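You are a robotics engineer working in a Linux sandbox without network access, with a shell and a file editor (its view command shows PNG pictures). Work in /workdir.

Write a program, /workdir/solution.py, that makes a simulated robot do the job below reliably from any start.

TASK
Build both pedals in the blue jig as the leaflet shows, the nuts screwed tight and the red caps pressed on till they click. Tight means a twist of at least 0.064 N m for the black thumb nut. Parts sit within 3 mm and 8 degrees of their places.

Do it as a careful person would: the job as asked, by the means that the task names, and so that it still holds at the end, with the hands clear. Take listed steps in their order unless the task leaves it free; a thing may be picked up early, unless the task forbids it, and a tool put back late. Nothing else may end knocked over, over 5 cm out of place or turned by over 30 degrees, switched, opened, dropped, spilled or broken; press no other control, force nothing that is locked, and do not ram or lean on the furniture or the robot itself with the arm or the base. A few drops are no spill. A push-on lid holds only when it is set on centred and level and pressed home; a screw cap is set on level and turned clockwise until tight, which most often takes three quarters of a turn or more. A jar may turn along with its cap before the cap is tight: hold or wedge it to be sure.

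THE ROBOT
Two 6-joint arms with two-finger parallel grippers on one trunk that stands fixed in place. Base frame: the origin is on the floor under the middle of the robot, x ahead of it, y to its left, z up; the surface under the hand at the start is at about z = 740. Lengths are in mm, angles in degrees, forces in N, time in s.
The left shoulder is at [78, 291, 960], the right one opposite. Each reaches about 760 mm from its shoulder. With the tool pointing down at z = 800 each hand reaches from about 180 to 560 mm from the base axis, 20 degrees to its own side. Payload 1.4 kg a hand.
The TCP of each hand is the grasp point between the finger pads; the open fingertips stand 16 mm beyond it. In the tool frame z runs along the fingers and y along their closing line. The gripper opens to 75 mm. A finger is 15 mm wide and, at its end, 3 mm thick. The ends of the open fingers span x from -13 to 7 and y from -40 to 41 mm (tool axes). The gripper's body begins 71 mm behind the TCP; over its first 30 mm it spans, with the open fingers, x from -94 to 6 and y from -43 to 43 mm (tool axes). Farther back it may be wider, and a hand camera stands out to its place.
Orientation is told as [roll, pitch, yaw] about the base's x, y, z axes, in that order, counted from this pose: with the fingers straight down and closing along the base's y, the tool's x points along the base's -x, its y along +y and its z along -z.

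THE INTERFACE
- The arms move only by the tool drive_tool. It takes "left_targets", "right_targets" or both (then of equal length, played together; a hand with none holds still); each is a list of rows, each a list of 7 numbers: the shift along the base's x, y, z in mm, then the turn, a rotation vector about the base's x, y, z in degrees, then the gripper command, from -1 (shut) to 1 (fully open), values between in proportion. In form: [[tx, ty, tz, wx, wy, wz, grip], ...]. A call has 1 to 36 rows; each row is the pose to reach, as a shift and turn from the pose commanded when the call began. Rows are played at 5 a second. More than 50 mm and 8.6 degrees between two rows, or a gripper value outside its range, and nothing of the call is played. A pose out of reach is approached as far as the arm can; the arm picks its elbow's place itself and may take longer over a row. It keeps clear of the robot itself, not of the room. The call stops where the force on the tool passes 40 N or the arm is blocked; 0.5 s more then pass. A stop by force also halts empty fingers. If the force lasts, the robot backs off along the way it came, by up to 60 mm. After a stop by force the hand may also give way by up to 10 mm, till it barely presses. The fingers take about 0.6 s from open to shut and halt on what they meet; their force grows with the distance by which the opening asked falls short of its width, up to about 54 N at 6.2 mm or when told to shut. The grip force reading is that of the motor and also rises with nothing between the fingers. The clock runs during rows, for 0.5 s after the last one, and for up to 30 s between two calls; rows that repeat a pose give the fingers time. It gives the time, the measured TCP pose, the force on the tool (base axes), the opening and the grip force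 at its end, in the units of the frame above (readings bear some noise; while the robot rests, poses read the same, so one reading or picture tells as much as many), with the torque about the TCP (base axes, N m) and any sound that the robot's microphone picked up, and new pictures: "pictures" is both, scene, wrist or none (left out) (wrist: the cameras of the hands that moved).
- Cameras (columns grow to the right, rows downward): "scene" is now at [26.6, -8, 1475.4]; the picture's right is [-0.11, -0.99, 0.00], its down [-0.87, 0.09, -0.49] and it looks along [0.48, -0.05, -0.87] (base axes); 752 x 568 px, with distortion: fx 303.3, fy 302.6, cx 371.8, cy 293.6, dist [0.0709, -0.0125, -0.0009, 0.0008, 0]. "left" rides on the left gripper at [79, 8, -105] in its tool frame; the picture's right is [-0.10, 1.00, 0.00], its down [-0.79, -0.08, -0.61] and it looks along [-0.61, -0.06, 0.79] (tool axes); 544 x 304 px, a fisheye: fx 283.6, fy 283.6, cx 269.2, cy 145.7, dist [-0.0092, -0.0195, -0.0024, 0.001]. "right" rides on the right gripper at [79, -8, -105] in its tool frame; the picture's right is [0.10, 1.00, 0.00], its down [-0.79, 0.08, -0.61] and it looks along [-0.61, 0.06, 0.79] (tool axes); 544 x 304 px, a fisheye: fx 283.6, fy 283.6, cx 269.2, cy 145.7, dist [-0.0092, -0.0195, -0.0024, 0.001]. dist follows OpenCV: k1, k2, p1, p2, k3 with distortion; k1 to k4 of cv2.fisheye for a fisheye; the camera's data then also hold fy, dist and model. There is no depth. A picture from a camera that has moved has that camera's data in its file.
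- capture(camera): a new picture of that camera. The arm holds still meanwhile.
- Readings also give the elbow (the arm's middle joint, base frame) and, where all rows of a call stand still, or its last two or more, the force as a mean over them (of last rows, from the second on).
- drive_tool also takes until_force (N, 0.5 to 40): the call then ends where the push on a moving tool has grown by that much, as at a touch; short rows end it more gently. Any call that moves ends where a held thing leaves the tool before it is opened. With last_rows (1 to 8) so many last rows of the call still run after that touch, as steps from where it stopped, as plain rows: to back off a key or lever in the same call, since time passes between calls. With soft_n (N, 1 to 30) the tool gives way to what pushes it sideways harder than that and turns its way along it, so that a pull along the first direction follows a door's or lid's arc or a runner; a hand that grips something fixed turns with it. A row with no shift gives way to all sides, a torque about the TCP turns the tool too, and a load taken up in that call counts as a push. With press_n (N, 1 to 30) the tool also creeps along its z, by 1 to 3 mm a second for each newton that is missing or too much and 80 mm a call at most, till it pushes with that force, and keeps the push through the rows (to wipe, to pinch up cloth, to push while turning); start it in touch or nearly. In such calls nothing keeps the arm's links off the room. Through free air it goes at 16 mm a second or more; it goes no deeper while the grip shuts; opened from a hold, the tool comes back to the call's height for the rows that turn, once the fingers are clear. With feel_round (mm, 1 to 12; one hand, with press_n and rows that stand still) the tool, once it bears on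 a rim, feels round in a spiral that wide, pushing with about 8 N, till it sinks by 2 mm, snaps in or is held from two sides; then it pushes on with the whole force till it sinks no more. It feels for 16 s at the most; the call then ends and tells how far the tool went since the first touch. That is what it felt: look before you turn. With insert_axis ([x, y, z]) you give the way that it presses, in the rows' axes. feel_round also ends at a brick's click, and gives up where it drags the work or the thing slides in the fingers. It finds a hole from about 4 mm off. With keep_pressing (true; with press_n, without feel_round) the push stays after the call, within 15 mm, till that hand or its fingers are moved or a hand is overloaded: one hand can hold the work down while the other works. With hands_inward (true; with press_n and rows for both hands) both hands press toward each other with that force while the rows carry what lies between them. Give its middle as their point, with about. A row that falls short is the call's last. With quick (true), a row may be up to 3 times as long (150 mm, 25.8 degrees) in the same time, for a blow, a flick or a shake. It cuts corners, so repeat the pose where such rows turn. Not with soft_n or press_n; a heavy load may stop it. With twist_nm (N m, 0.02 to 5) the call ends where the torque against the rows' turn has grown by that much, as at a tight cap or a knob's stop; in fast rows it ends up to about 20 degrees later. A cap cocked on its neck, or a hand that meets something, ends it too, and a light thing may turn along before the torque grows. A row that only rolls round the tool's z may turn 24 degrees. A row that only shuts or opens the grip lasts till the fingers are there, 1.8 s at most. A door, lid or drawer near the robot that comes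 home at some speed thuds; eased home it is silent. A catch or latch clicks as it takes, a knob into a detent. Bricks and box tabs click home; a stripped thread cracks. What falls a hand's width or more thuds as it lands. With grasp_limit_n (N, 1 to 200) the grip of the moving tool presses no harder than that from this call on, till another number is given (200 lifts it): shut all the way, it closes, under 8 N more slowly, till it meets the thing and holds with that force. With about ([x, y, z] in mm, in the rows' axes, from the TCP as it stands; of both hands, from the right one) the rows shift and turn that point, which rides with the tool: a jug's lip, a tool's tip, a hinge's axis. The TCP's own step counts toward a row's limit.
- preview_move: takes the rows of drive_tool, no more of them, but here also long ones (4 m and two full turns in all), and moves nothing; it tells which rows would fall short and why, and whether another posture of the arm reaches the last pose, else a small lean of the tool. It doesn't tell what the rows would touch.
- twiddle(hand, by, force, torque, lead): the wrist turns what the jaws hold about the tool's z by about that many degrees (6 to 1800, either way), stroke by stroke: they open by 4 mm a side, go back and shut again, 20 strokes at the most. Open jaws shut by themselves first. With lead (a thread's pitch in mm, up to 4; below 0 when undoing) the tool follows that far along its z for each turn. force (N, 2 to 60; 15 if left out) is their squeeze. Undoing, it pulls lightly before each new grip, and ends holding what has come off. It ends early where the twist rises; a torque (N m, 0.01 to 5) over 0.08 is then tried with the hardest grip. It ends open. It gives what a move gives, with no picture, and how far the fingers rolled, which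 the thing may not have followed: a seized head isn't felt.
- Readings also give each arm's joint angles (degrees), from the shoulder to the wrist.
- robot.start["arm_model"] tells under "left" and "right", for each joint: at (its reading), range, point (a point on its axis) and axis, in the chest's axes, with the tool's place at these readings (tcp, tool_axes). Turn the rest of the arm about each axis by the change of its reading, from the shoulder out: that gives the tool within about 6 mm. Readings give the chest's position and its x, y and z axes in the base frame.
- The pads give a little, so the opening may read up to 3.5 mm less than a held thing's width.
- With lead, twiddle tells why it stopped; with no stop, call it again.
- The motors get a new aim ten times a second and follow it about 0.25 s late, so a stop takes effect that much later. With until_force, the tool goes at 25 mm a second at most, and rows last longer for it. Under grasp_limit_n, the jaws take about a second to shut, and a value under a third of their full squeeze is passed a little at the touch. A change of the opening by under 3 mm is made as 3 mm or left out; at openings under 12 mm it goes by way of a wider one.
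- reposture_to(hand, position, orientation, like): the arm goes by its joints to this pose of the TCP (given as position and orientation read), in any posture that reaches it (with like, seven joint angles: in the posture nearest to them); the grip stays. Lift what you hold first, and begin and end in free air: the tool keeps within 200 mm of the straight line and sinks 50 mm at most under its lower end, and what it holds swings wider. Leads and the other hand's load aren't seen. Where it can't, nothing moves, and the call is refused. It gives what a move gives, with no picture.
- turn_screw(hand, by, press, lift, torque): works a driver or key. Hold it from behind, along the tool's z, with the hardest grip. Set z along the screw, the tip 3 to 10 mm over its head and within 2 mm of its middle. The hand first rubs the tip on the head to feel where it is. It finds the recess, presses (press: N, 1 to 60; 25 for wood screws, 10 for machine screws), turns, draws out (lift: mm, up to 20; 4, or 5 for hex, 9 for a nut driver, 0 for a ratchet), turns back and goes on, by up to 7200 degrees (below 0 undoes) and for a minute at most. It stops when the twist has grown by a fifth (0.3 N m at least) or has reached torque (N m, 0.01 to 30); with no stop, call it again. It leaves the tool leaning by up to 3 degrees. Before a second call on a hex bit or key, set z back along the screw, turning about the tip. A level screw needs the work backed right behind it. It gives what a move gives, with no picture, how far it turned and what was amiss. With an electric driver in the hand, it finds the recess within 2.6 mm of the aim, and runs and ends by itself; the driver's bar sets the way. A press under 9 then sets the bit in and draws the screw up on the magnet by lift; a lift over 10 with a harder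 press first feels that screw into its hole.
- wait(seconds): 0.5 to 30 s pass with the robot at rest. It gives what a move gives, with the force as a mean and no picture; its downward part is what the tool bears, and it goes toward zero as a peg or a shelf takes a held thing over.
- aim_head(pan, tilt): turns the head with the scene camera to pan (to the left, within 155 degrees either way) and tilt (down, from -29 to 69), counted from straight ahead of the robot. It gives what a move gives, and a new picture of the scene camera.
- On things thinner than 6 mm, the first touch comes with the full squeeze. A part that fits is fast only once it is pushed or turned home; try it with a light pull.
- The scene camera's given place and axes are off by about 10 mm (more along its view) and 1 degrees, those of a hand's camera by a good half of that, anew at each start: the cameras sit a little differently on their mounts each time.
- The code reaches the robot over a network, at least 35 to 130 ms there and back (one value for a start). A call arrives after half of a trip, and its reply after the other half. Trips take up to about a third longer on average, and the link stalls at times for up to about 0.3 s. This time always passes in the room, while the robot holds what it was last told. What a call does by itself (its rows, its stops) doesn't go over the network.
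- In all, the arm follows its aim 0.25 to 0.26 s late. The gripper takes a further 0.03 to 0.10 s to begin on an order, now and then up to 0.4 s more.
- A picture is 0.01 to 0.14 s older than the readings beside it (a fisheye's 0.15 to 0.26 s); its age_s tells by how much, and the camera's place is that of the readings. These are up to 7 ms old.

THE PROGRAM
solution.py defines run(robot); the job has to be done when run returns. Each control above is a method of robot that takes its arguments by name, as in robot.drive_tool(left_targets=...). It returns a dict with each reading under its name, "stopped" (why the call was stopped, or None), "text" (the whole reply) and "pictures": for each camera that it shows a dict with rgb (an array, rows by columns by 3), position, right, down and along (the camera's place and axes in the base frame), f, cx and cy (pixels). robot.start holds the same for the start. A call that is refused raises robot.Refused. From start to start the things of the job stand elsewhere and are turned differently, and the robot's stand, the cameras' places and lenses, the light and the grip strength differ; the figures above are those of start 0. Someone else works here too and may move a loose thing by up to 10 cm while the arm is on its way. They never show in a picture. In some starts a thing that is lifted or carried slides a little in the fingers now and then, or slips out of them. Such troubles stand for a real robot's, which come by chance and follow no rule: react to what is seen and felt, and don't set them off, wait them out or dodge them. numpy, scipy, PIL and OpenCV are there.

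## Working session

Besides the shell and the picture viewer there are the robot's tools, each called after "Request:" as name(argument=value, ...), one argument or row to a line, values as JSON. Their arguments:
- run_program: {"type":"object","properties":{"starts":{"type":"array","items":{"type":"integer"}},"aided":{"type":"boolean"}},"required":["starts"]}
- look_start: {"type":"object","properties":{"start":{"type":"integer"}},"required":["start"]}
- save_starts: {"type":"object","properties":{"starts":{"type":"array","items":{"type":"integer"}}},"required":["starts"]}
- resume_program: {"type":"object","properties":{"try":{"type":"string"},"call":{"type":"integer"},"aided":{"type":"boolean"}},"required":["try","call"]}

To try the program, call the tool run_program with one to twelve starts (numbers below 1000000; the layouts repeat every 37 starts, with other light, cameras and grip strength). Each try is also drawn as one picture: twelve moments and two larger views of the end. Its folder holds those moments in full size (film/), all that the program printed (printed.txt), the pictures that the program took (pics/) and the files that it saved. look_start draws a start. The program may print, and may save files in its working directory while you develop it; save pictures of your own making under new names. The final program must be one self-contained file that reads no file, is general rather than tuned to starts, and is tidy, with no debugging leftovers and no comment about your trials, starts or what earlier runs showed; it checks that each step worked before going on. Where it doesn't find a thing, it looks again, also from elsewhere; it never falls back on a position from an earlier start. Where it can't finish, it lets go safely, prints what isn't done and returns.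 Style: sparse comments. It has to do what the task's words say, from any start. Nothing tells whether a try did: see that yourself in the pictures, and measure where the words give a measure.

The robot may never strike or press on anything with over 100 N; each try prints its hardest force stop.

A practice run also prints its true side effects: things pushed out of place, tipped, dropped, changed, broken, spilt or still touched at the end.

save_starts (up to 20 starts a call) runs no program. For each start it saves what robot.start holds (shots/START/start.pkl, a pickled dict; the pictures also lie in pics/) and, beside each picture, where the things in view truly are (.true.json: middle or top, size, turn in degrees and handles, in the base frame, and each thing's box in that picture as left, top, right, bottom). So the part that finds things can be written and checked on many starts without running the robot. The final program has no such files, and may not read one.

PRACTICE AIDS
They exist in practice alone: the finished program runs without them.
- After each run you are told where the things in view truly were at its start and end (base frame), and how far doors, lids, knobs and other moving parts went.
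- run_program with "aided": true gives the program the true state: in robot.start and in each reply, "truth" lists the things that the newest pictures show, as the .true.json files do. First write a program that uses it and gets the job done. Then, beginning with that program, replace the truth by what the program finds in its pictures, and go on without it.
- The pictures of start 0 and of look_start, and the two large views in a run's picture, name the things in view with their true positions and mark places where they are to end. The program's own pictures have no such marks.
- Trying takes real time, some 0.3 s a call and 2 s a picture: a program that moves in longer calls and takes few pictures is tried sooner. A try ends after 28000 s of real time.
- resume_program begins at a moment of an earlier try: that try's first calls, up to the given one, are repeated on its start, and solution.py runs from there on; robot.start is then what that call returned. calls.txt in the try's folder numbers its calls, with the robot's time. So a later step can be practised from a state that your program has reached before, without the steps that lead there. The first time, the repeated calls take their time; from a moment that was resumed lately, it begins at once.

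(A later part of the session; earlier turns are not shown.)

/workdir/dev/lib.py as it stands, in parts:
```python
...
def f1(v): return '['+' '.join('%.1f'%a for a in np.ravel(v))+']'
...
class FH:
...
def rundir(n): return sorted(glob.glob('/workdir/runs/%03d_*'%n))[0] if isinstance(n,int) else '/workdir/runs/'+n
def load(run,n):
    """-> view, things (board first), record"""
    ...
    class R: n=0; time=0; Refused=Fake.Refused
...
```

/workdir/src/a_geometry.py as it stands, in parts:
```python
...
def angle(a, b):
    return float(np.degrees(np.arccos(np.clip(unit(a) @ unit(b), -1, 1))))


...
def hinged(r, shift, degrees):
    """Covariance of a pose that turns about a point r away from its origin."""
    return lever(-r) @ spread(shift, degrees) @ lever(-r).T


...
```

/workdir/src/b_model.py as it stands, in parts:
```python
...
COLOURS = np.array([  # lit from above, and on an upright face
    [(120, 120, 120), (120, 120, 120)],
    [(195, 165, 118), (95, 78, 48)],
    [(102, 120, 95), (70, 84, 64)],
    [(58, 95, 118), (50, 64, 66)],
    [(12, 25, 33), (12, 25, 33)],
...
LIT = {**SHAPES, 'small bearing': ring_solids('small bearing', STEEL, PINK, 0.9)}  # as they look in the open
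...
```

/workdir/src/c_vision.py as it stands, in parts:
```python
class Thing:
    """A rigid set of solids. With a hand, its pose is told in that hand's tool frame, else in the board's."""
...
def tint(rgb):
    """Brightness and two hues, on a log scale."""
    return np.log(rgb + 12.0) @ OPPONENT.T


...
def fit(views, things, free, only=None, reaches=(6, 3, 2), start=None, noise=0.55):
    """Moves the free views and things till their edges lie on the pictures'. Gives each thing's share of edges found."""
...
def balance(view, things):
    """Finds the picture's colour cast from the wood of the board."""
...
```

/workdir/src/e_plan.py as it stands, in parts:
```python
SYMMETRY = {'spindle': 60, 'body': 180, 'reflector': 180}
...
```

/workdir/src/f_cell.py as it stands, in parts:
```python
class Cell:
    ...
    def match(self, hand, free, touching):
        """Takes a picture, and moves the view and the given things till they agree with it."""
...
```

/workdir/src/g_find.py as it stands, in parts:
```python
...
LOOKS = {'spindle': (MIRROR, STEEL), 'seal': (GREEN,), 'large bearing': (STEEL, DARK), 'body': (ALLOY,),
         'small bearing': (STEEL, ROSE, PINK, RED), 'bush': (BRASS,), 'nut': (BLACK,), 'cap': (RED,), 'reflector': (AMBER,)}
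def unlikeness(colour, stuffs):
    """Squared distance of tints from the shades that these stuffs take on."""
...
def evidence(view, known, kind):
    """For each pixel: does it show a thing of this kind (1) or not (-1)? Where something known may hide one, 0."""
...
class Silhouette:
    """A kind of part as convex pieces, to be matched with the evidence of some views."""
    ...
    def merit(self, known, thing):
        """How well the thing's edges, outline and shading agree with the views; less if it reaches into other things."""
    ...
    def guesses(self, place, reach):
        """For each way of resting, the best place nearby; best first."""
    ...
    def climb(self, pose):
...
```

View /workdir/pics/a.png

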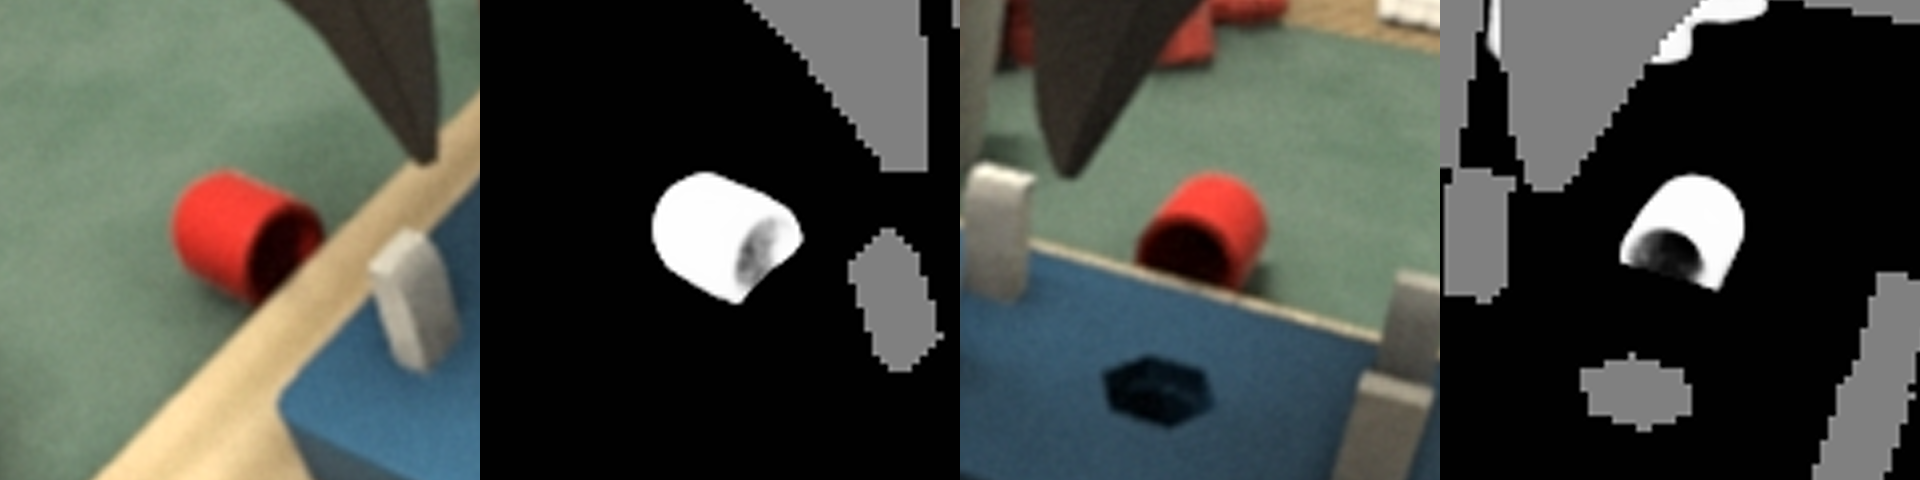

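```bash
cd /workdir; export OMP_NUM_THREADS=1; cat > t59.py <<'EOF'
exec(open('/workdir/dev/lib.py').read())
import re
def series(run,kind):
    out=[];looks=[]
    for l in open(rundir(run)+'/log.txt'):
        m=re.match(r'  #(\d+) c\d+ . +\d+ ([0-9.]+)',l)
        if m and float(m[2])>0.48: looks.append(int(m[1]))
        m=re.match(r'  inspect %s \[(.*?)\] -> \[(.*?)\] \[(.*?)\] merit (\S+) \((\S+)'%kind,l)
        if m: out.append((looks[-2:],np.array(m[1].split(),float),np.array(m[2].split(),float),np.array(m[3].split(),float),float(m[4]),float(m[5])))
    return out
def cands(known,kind,views,place,rest):
    shape = Silhouette(kind, views, [evidence(view, known, kind) for view in views])
    poses, found = [], []
    for _, pose in shape.guesses(place, 30):
        if len(poses) < 7 and all(angle(pose.axis, other.axis) > 35 or kind in SYMMETRY and abs(pose.R[:, 1] @ other.R[:, 1]) < 0.8 for other in poses):
            poses.append(pose)
    loose, resting = (2.5, 6), ((2.5, 2.5, 0.1), (0.3, 0.3, 6))
    for pose, play,tag in [(shape.climb(pose)[1], loose,'c') for pose in poses] + [(pose, p,tag) for pose in poses for p,tag in ((resting,'r'),(loose,'l'))]:
        thing = Thing(kind, LIT[kind], pose, hinged(pose.R @ shape.middle, *play))
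        fit(views, known + [thing], [thing], only=[thing], reaches=(5, 4, 3, 2))
        found.append((shape.merit(known, thing), thing,tag))
    return sorted(found, key=lambda pair: -pair[0])
if __name__=='__main__':
  for run in sys.argv[1:]:
    for ns,place,p,ax,m,f in series(run,'cap'):
        if not(f>=0.34 and (m<0.95 or abs(ax[2])<0.9)): continue
        views=[]
        for n in ns:
            v,T,r=load(run,n); T=[t for t in T if t.trusted or t is T[0]]; balance(v,T); views.append(v)
        print(run,ns,f1(p),f1(ax),m,f)
        for looks in ((RED,),(RED,MAROON)):
            LOOKS['cap']=looks
            C=cands(T,'cap',views,place,True)
            print('     ',len(looks),' | '.join('%s %.2f f%.2f %s'%(tag,mm,t.found,f1(t.pose.axis)) for tag in 'crl' for mm,t,_ in [next(c for c in C if c[2]==tag)]))
EOF
(timeout 560 python3 t59.py 031_start247 031_start254 030_start205 031_start224 > o1.txt &  timeout 560 python3 t59.py 029_start179 029_start153 031_start232 031_start236 031_start230 031_start255 > o2.txt; wait); cat o1.txt o2.txt | cut -c1-140
```

```text
031_start247 [16, 17] [244.6 80.2 -2.3] [-0.9 -0.1 0.5] -0.03 0.44
      1 c -0.02 f0.44 [-0.9 -0.2 0.5] | r 0.52 f0.67 [1.0 -0.0 0.0] | l 0.53 f0.67 [1.0 -0.1 0.0]
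      2 c 0.18 f0.49 [-0.9 -0.1 0.4] | r 0.63 f0.67 [1.0 -0.0 0.0] | l 0.64 f0.67 [1.0 -0.1 0.0]
031_start247 [47, 48] [294.1 395.8 0.9] [-0.1 1.0 0.1] 0.66 0.35
      1 c 0.63 f0.33 [-0.1 1.0 0.1] | r 0.59 f0.32 [-0.0 1.0 0.0] | l 0.68 f0.38 [-0.1 1.0 0.1]
      2 c 0.63 f0.33 [-0.1 1.0 0.1] | r 0.59 f0.32 [-0.0 1.0 0.0] | l 0.68 f0.38 [-0.1 1.0 0.1]
031_start247 [49, 50] [295.2 395.3 -0.5] [-0.1 1.0 0.1] 0.65 0.36
      1 c 0.62 f0.28 [0.2 -1.0 -0.0] | r 0.39 f0.08 [-1.0 0.2 -0.0] | l 0.60 f0.26 [-0.9 0.2 0.3]
      2 c 0.62 f0.30 [0.2 -1.0 -0.0] | r 0.48 f0.17 [-1.0 0.1 -0.0] | l 0.71 f0.35 [0.3 -1.0 -0.1]
031_start247 [66, 67] [337.5 432.4 -0.0] [-0.4 -0.9 0.2] 0.65 0.34
      1 c 0.72 f0.32 [-0.7 0.6 0.2] | r 0.66 f0.28 [-0.0 -1.0 0.0] | l 0.70 f0.31 [-0.7 0.7 0.2]
      2 c 0.68 f0.30 [-0.8 0.6 0.2] | r 0.66 f0.28 [-0.0 -1.0 0.0] | l 0.70 f0.31 [-0.7 0.7 0.2]
031_start247 [71, 72] [233.0 95.6 5.3] [0.2 -1.0 -0.2] -0.3 0.36
      1 c -0.27 f0.42 [-0.1 1.0 0.2] | r 0.22 f0.67 [1.0 -0.0 0.0] | l 0.26 f0.66 [1.0 -0.0 0.0]
      2 c -0.07 f0.43 [0.3 -0.9 -0.2] | r 0.40 f0.67 [1.0 -0.0 0.0] | l 0.44 f0.66 [1.0 -0.0 0.0]
031_start247 [98, 99] [246.1 78.7 -3.6] [-0.9 -0.1 0.5] -0.12 0.45
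      1 c -0.13 f0.45 [-0.9 -0.1 0.5] | r 0.47 f0.65 [1.0 -0.0 0.0] | l 0.49 f0.65 [1.0 -0.0 0.0]
      2 c 0.33 f0.72 [-1.0 0.0 0.1] | r 0.59 f0.65 [1.0 -0.0 0.0] | l 0.61 f0.65 [1.0 -0.0 0.0]
031_start247 [137, 138] [318.1 408.0 -8.6] [0.2 -0.0 1.0] 0.68 0.36
      1 c 0.58 f0.27 [-0.1 -0.1 1.0] | r 0.48 f0.22 [-0.2 -1.0 0.0] | l 0.58 f0.29 [-0.2 -1.0 0.1]
      2 c 0.60 f0.28 [-0.3 -1.0 0.2] | r 0.49 f0.22 [-0.2 -1.0 0.0] | l 0.59 f0.29 [-0.2 -1.0 0.1]
031_start247 [312, 313] [221.7 80.6 0.1] [1.0 -0.0 0.0] 0.62 0.69
      1 c 0.25 f0.38 [0.3 0.9 -0.3] | r 0.68 f0.67 [1.0 -0.1 -0.0] | l 0.76 f0.75 [1.0 -0.1 -0.0]
      2 c 0.24 f0.58 [0.9 -0.2 -0.3] | r 0.74 f0.67 [1.0 -0.1 -0.0] | l 0.82 f0.75 [1.0 -0.1 -0.0]
031_start247 [314, 315] [221.4 81.4 0.6] [1.0 -0.1 -0.0] 1.02 0.72
      1 c 1.05 f0.74 [1.0 -0.1 -0.0] | r 1.02 f0.73 [1.0 -0.1 -0.0] | l 1.04 f0.76 [1.0 -0.1 -0.0]
      2 c 1.05 f0.73 [1.0 -0.1 -0.0] | r 1.03 f0.73 [1.0 -0.1 -0.0] | l 1.02 f0.72 [1.0 -0.1 -0.0]
031_start247 [316, 317] [221.4 81.4 0.4] [1.0 -0.1 -0.0] 1.03 0.76
      1 c 1.04 f0.77 [1.0 -0.1 -0.0] | r 0.91 f0.65 [1.0 -0.1 -0.0] | l 1.01 f0.75 [1.0 -0.0 -0.0]
      2 c 1.08 f0.79 [1.0 -0.1 -0.0] | r 0.94 f0.66 [1.0 -0.1 -0.0] | l 1.00 f0.74 [1.0 -0.1 -0.0]
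031_start247 [323, 324] [61.5 82.7 12.5] [-0.5 -0.9 -0.0] 1.27 0.88
      1 c 1.27 f0.87 [-0.5 -0.9 -0.0] | r 1.25 f0.86 [-0.5 -0.9 0.0] | l 1.29 f0.89 [-0.5 -0.9 -0.0]
      2 c 1.27 f0.87 [-0.5 -0.9 -0.0] | r 1.26 f0.86 [-0.5 -0.9 0.0] | l 1.29 f0.89 [-0.5 -0.9 -0.0]
031_start254 [10, 11] [-46.6 -175.1 0.4] [-1.0 0.0 -0.0] 1.18 0.73
      1 c 1.18 f0.73 [-1.0 0.0 -0.0] | r 1.16 f0.72 [-1.0 -0.0 0.0] | l 1.18 f0.74 [-1.0 0.0 0.0]
      2 c 1.18 f0.72 [-1.0 0.0 0.0] | r 1.17 f0.72 [-1.0 -0.0 0.0] | l 1.18 f0.74 [-1.0 0.0 0.0]
031_start254 [12, 13] [243.9 139.0 -2.2] [-0.6 -0.7 0.4] 0.5 0.62
      1 c 0.50 f0.62 [-0.6 -0.7 0.4] | r 0.96 f0.97 [0.0 -0.0 1.0] | l 0.96 f0.97 [0.0 -0.0 1.0]
      2 c 0.50 f0.63 [-0.6 -0.7 0.4] | r 0.97 f0.97 [0.0 -0.0 1.0] | l 0.97 f0.97 [0.0 -0.0 1.0]
031_start224 [13, 14] [237.6 -33.7 0.2] [1.0 0.0 -0.0] 0.66 0.67
      1 c 0.66 f0.67 [1.0 0.0 -0.0] | r 0.62 f0.65 [1.0 -0.0 0.0] | l 0.66 f0.67 [1.0 -0.0 -0.0]
      2 c 0.71 f0.66 [1.0 -0.0 -0.0] | r 0.68 f0.65 [1.0 -0.0 0.0] | l 0.73 f0.67 [1.0 -0.0 -0.0]
031_start224 [20, 21] [48.5 -239.3 12.7] [-0.0 -1.0 0.0] 1.06 0.79
      1 c 1.05 f0.79 [-0.0 -1.0 0.0] | r 1.06 f0.80 [0.0 -1.0 -0.0] | l 1.06 f0.81 [0.0 -1.0 0.0]
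      2 c 1.06 f0.79 [-0.0 -1.0 0.0] | r 1.07 f0.80 [0.0 -1.0 -0.0] | l 1.07 f0.81 [0.0 -1.0 0.0]
029_start179 [9, 10] [-1.6 -323.5 0.9] [0.0 -1.0 -0.0] 0.9 0.51
      1 c 0.90 f0.51 [0.0 -1.0 -0.0] | r 0.97 f0.58 [0.1 -1.0 -0.0] | l 0.95 f0.57 [0.1 -1.0 -0.0]
      2 c 0.97 f0.54 [0.0 -1.0 0.0] | r 0.99 f0.58 [0.1 -1.0 -0.0] | l 0.98 f0.57 [0.1 -1.0 -0.0]
029_start179 [182, 183] [45.6 -236.4 12.7] [0.0 -1.0 0.0] 1.23 0.77
      1 c 1.22 f0.76 [0.0 -1.0 0.0] | r 1.23 f0.78 [-0.0 -1.0 0.0] | l 1.21 f0.76 [-0.0 -1.0 0.0]
      2 c 1.22 f0.76 [0.0 -1.0 0.0] | r 1.23 f0.78 [-0.0 -1.0 0.0] | l 1.21 f0.76 [-0.0 -1.0 0.0]
029_start153 [9, 10] [-60.8 -277.2 -12.2] [0.0 0.0 1.0] 0.51 0.56
      1 c 0.51 f0.56 [0.0 0.0 1.0] | r 0.51 f0.56 [0.0 -0.0 1.0] | l 0.52 f0.58 [0.0 -0.0 1.0]
      2 c 0.51 f0.56 [0.0 0.0 1.0] | r 0.51 f0.56 [0.0 -0.0 1.0] | l 0.53 f0.58 [0.0 -0.0 1.0]
031_start232 [9, 10] [232.3 97.9 0.5] [1.0 -0.0 0.0] 1.05 0.67
      1 c 1.05 f0.67 [1.0 -0.0 0.0] | r 1.04 f0.66 [1.0 -0.0 0.0] | l 1.03 f0.65 [1.0 -0.0 0.0]
      2 c 1.09 f0.69 [1.0 -0.0 -0.0] | r 1.06 f0.66 [1.0 -0.0 0.0] | l 1.05 f0.65 [1.0 -0.0 0.0]
031_start232 [183, 184] [49.7 84.2 12.7] [-0.0 -1.0 -0.0] 1.1 0.66
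      1 c 1.13 f0.66 [0.0 -1.0 -0.0] | r 1.13 f0.67 [-0.0 -1.0 -0.0] | l 1.10 f0.66 [0.0 -1.0 -0.0]
      2 c 1.13 f0.66 [0.0 -1.0 -0.0] | r 1.13 f0.67 [-0.0 -1.0 -0.0] | l 1.10 f0.66 [0.0 -1.0 -0.0]
031_start236 [9, 10] [16.4 -326.3 1.3] [-0.0 -1.0 -0.0] 1.04 0.64
      1 c 1.05 f0.65 [-0.0 -1.0 -0.0] | r 1.04 f0.63 [0.0 -1.0 -0.0] | l 1.04 f0.63 [-0.0 -1.0 -0.1]
      2 c 1.08 f0.64 [-0.0 -1.0 -0.0] | r 1.09 f0.64 [-0.0 -1.0 -0.0] | l 1.07 f0.65 [0.0 -1.0 -0.0]
031_start236 [170, 171] [45.0 -236.5 12.5] [-0.0 -1.0 0.0] 1.29 0.8
      1 c 1.29 f0.80 [-0.0 -1.0 0.0] | r 1.30 f0.80 [-0.0 -1.0 -0.0] | l 1.30 f0.80 [0.0 -1.0 -0.0]
      2 c 1.30 f0.80 [-0.0 -1.0 0.0] | r 1.30 f0.80 [-0.0 -1.0 -0.0] | l 1.30 f0.80 [0.0 -1.0 -0.0]
031_start230 [10, 11] [218.5 -27.1 0.5] [1.0 -0.1 -0.0] 0.82 0.73
      1 c 0.82 f0.73 [1.0 -0.1 -0.0] | r 0.81 f0.74 [1.0 -0.1 -0.0] | l 0.81 f0.76 [1.0 -0.1 -0.0]
      2 c 0.87 f0.73 [1.0 -0.1 -0.0] | r 0.86 f0.74 [1.0 -0.1 -0.0] | l 0.86 f0.76 [1.0 -0.1 -0.0]
031_start230 [17, 18] [173.9 -278.5 12.9] [-0.0 1.0 0.0] 1.14 0.76
      1 c 1.16 f0.77 [0.0 1.0 -0.0] | r 1.15 f0.77 [0.0 1.0 -0.0] | l 1.17 f0.79 [0.0 1.0 -0.0]
      2 c 1.16 f0.77 [0.0 1.0 -0.0] | r 1.16 f0.77 [0.0 1.0 -0.0] | l 1.18 f0.79 [0.0 1.0 -0.0]
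```

```bash
cd /workdir; export OMP_NUM_THREADS=1; python3 - <<'EOF'
exec(open('/workdir/dev/lib.py').read())
N='OTHER WOOD MAT BLUE SOCKET WHITE STAND GREEN BRASS STEEL MIRROR ALLOY DARK RED AMBER BLACK ROSE PINK MAROON DUSK FINGER'.split()
for looks in ((RED,),(RED,MAROON)):
    u=unlikeness(tint(COLOURS),looks).min(1); print([(N[i],round(u[i],1)) for i in np.argsort(u)[:9]])
EOF
grep -h "SLID" runs/03[01]_start*/log.txt | cut -c1-100; grep -B3 -A1 "SLID" runs/031_start224/log.txt | cut -c1-150 | head -20; cat t55.py | head -40
```

```text
[('RED', np.float64(0.0)), ('ROSE', np.float64(2.5)), ('DUSK', np.float64(3.9)), ('MAROON', np.float64(4.4)), ('PINK', np.float64(8.3)), ('AMBER', np.float64(12.1)), ('STAND', np.float64(18.9)), ('BRASS', np.float64(19.2)), ('WOOD', np.float64(23.7))]
[('RED', np.float64(0.0)), ('MAROON', np.float64(0.0)), ('DUSK', np.float64(0.2)), ('ROSE', np.float64(0.6)), ('PINK', np.float64(8.3)), ('AMBER', np.float64(12.1)), ('STAND', np.float64(18.7)), ('BRASS', np.float64(19.2)), ('WOOD', np.float64(23.7))]
    SLID [-0.9 -0.0 1.3][0.4 -2.7 -0.5] 0.88
    SLID [-3.3 -0.6 4.4][1.4 -5.8 0.6] 0.86
    SLID [-0.2 1.4 2.4][1.8 -1.4 -4.0] 0.49
    miss 0.2 -0.7 -1.3 [0.0 -0.0 -0.0] gap 14.7 F[-1.9 2.0 -0.1] lag[-0.4 -0.9 -1.5]
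  shut gap 6.2 F[-0.3 0.2 2.0] lag[-0.4 -0.6 -0.4]
  #238 c787 l 985 0.75 e[-0.1 0.4 -0.9][0.0 0.1 0.0] | reflector 55 0.71 d[1.1 -0.2 0.6][0.9 0.1 1.2]
    SLID [-3.3 -0.6 4.4][1.4 -5.8 0.6] 0.86
  #239 c790 l 576 0.82 e[-0.2 -0.2 -0.3][-0.0 -0.0 -0.0] | reflector 54 0.80 d[-0.2 0.4 0.2][-0.9 -0.1 -0.5] | body 168 0.72 d[0.1 -0.1 0.0][-0.0 0.3 
exec(open('/workdir/dev/lib.py').read())
import re
def seqs(run):
    out=[];cur=None
    for l in open(rundir(run)+'/log.txt'):
        m=re.match(r'pick ([a-z ]+) \[.*?\] (\S+)',l)
        if m:
            cur=None
            if m.group(1)=='reflector': cur=dict(run=run,name=m.group(2),looks=[],held=False); out.append(cur)
        if cur is None: continue
        if l.startswith('  shut'): cur['held']=True
        m=re.match(r'  #(\d+) c\d+ .*\| reflector',l)
        if m and cur['held']: cur['looks'].append(int(m.group(1)))
        m=re.match(r'  edge 52 at (\S+) \[(\S+) (\S+)\]',l)
        if m: cur['looks'].append((52-float(m.group(1)),float(m.group(2)),float(m.group(3))))
        if l.startswith('  lowered') or l.startswith('  down'): cur=None
    return out
class C:
    def __init__(s,T): s.T=T
    def scene(s): return s.T
def follow2(cell, view, part, ang, sig, pen):
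    pose, rest, cov, shown, pads = part.pose, part.rest, part.cov, np.clip(part.shown, 10, 150), Z * 7
    best, slid, change = max(part.found + 0.13, 0.55 if shown < 150 else 0.45), None, part.imprint.change(view, part)
    part.cov = hinged(pads - pose.p, (sig[0], 0.3, 3), (1.5, sig[1], 3))
    for way in (0,4,-4,8,13):
      for a in ang:
        part.pose = pose.turned(turn(Y, a), pads).shifted(-view.pose.R[2] * way)
        fit([view], cell.scene(), [part], only=[part], reaches=(8, 5, 3, 2))
        score = part.found * min(1, part.shown / shown) - 2.5 * max(0, part.imprint.change(view, part) - change)-pen*abs(a)
        if score > best and (part.pose @ part.skin)[:, 2].min() < 11:
            best, slid = score, part.pose
    part.pose, part.rest, part.cov = slid or pose, slid or rest, cov
    return slid is not None
RES=[]
def replay(s,shift,deg,ang=(0,),sig=(1,1),pen=0):
    out=[];part=None
    for n in s['looks']:
        if isinstance(n,tuple):
            dd=v.pose.R@(part.pose.p-old.p); aw=unit((v.pose.p-Pose(*r['base']).local(np.array([78,291*(1 if r['side']=='left' else -1),960.])))*(1,1,0))
            o=np.array(n[1:])+np.array([aw,np.cross(Z,aw)])@dd; ob=np.array([aw,np.cross(Z,aw)])[:,:2].T
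```

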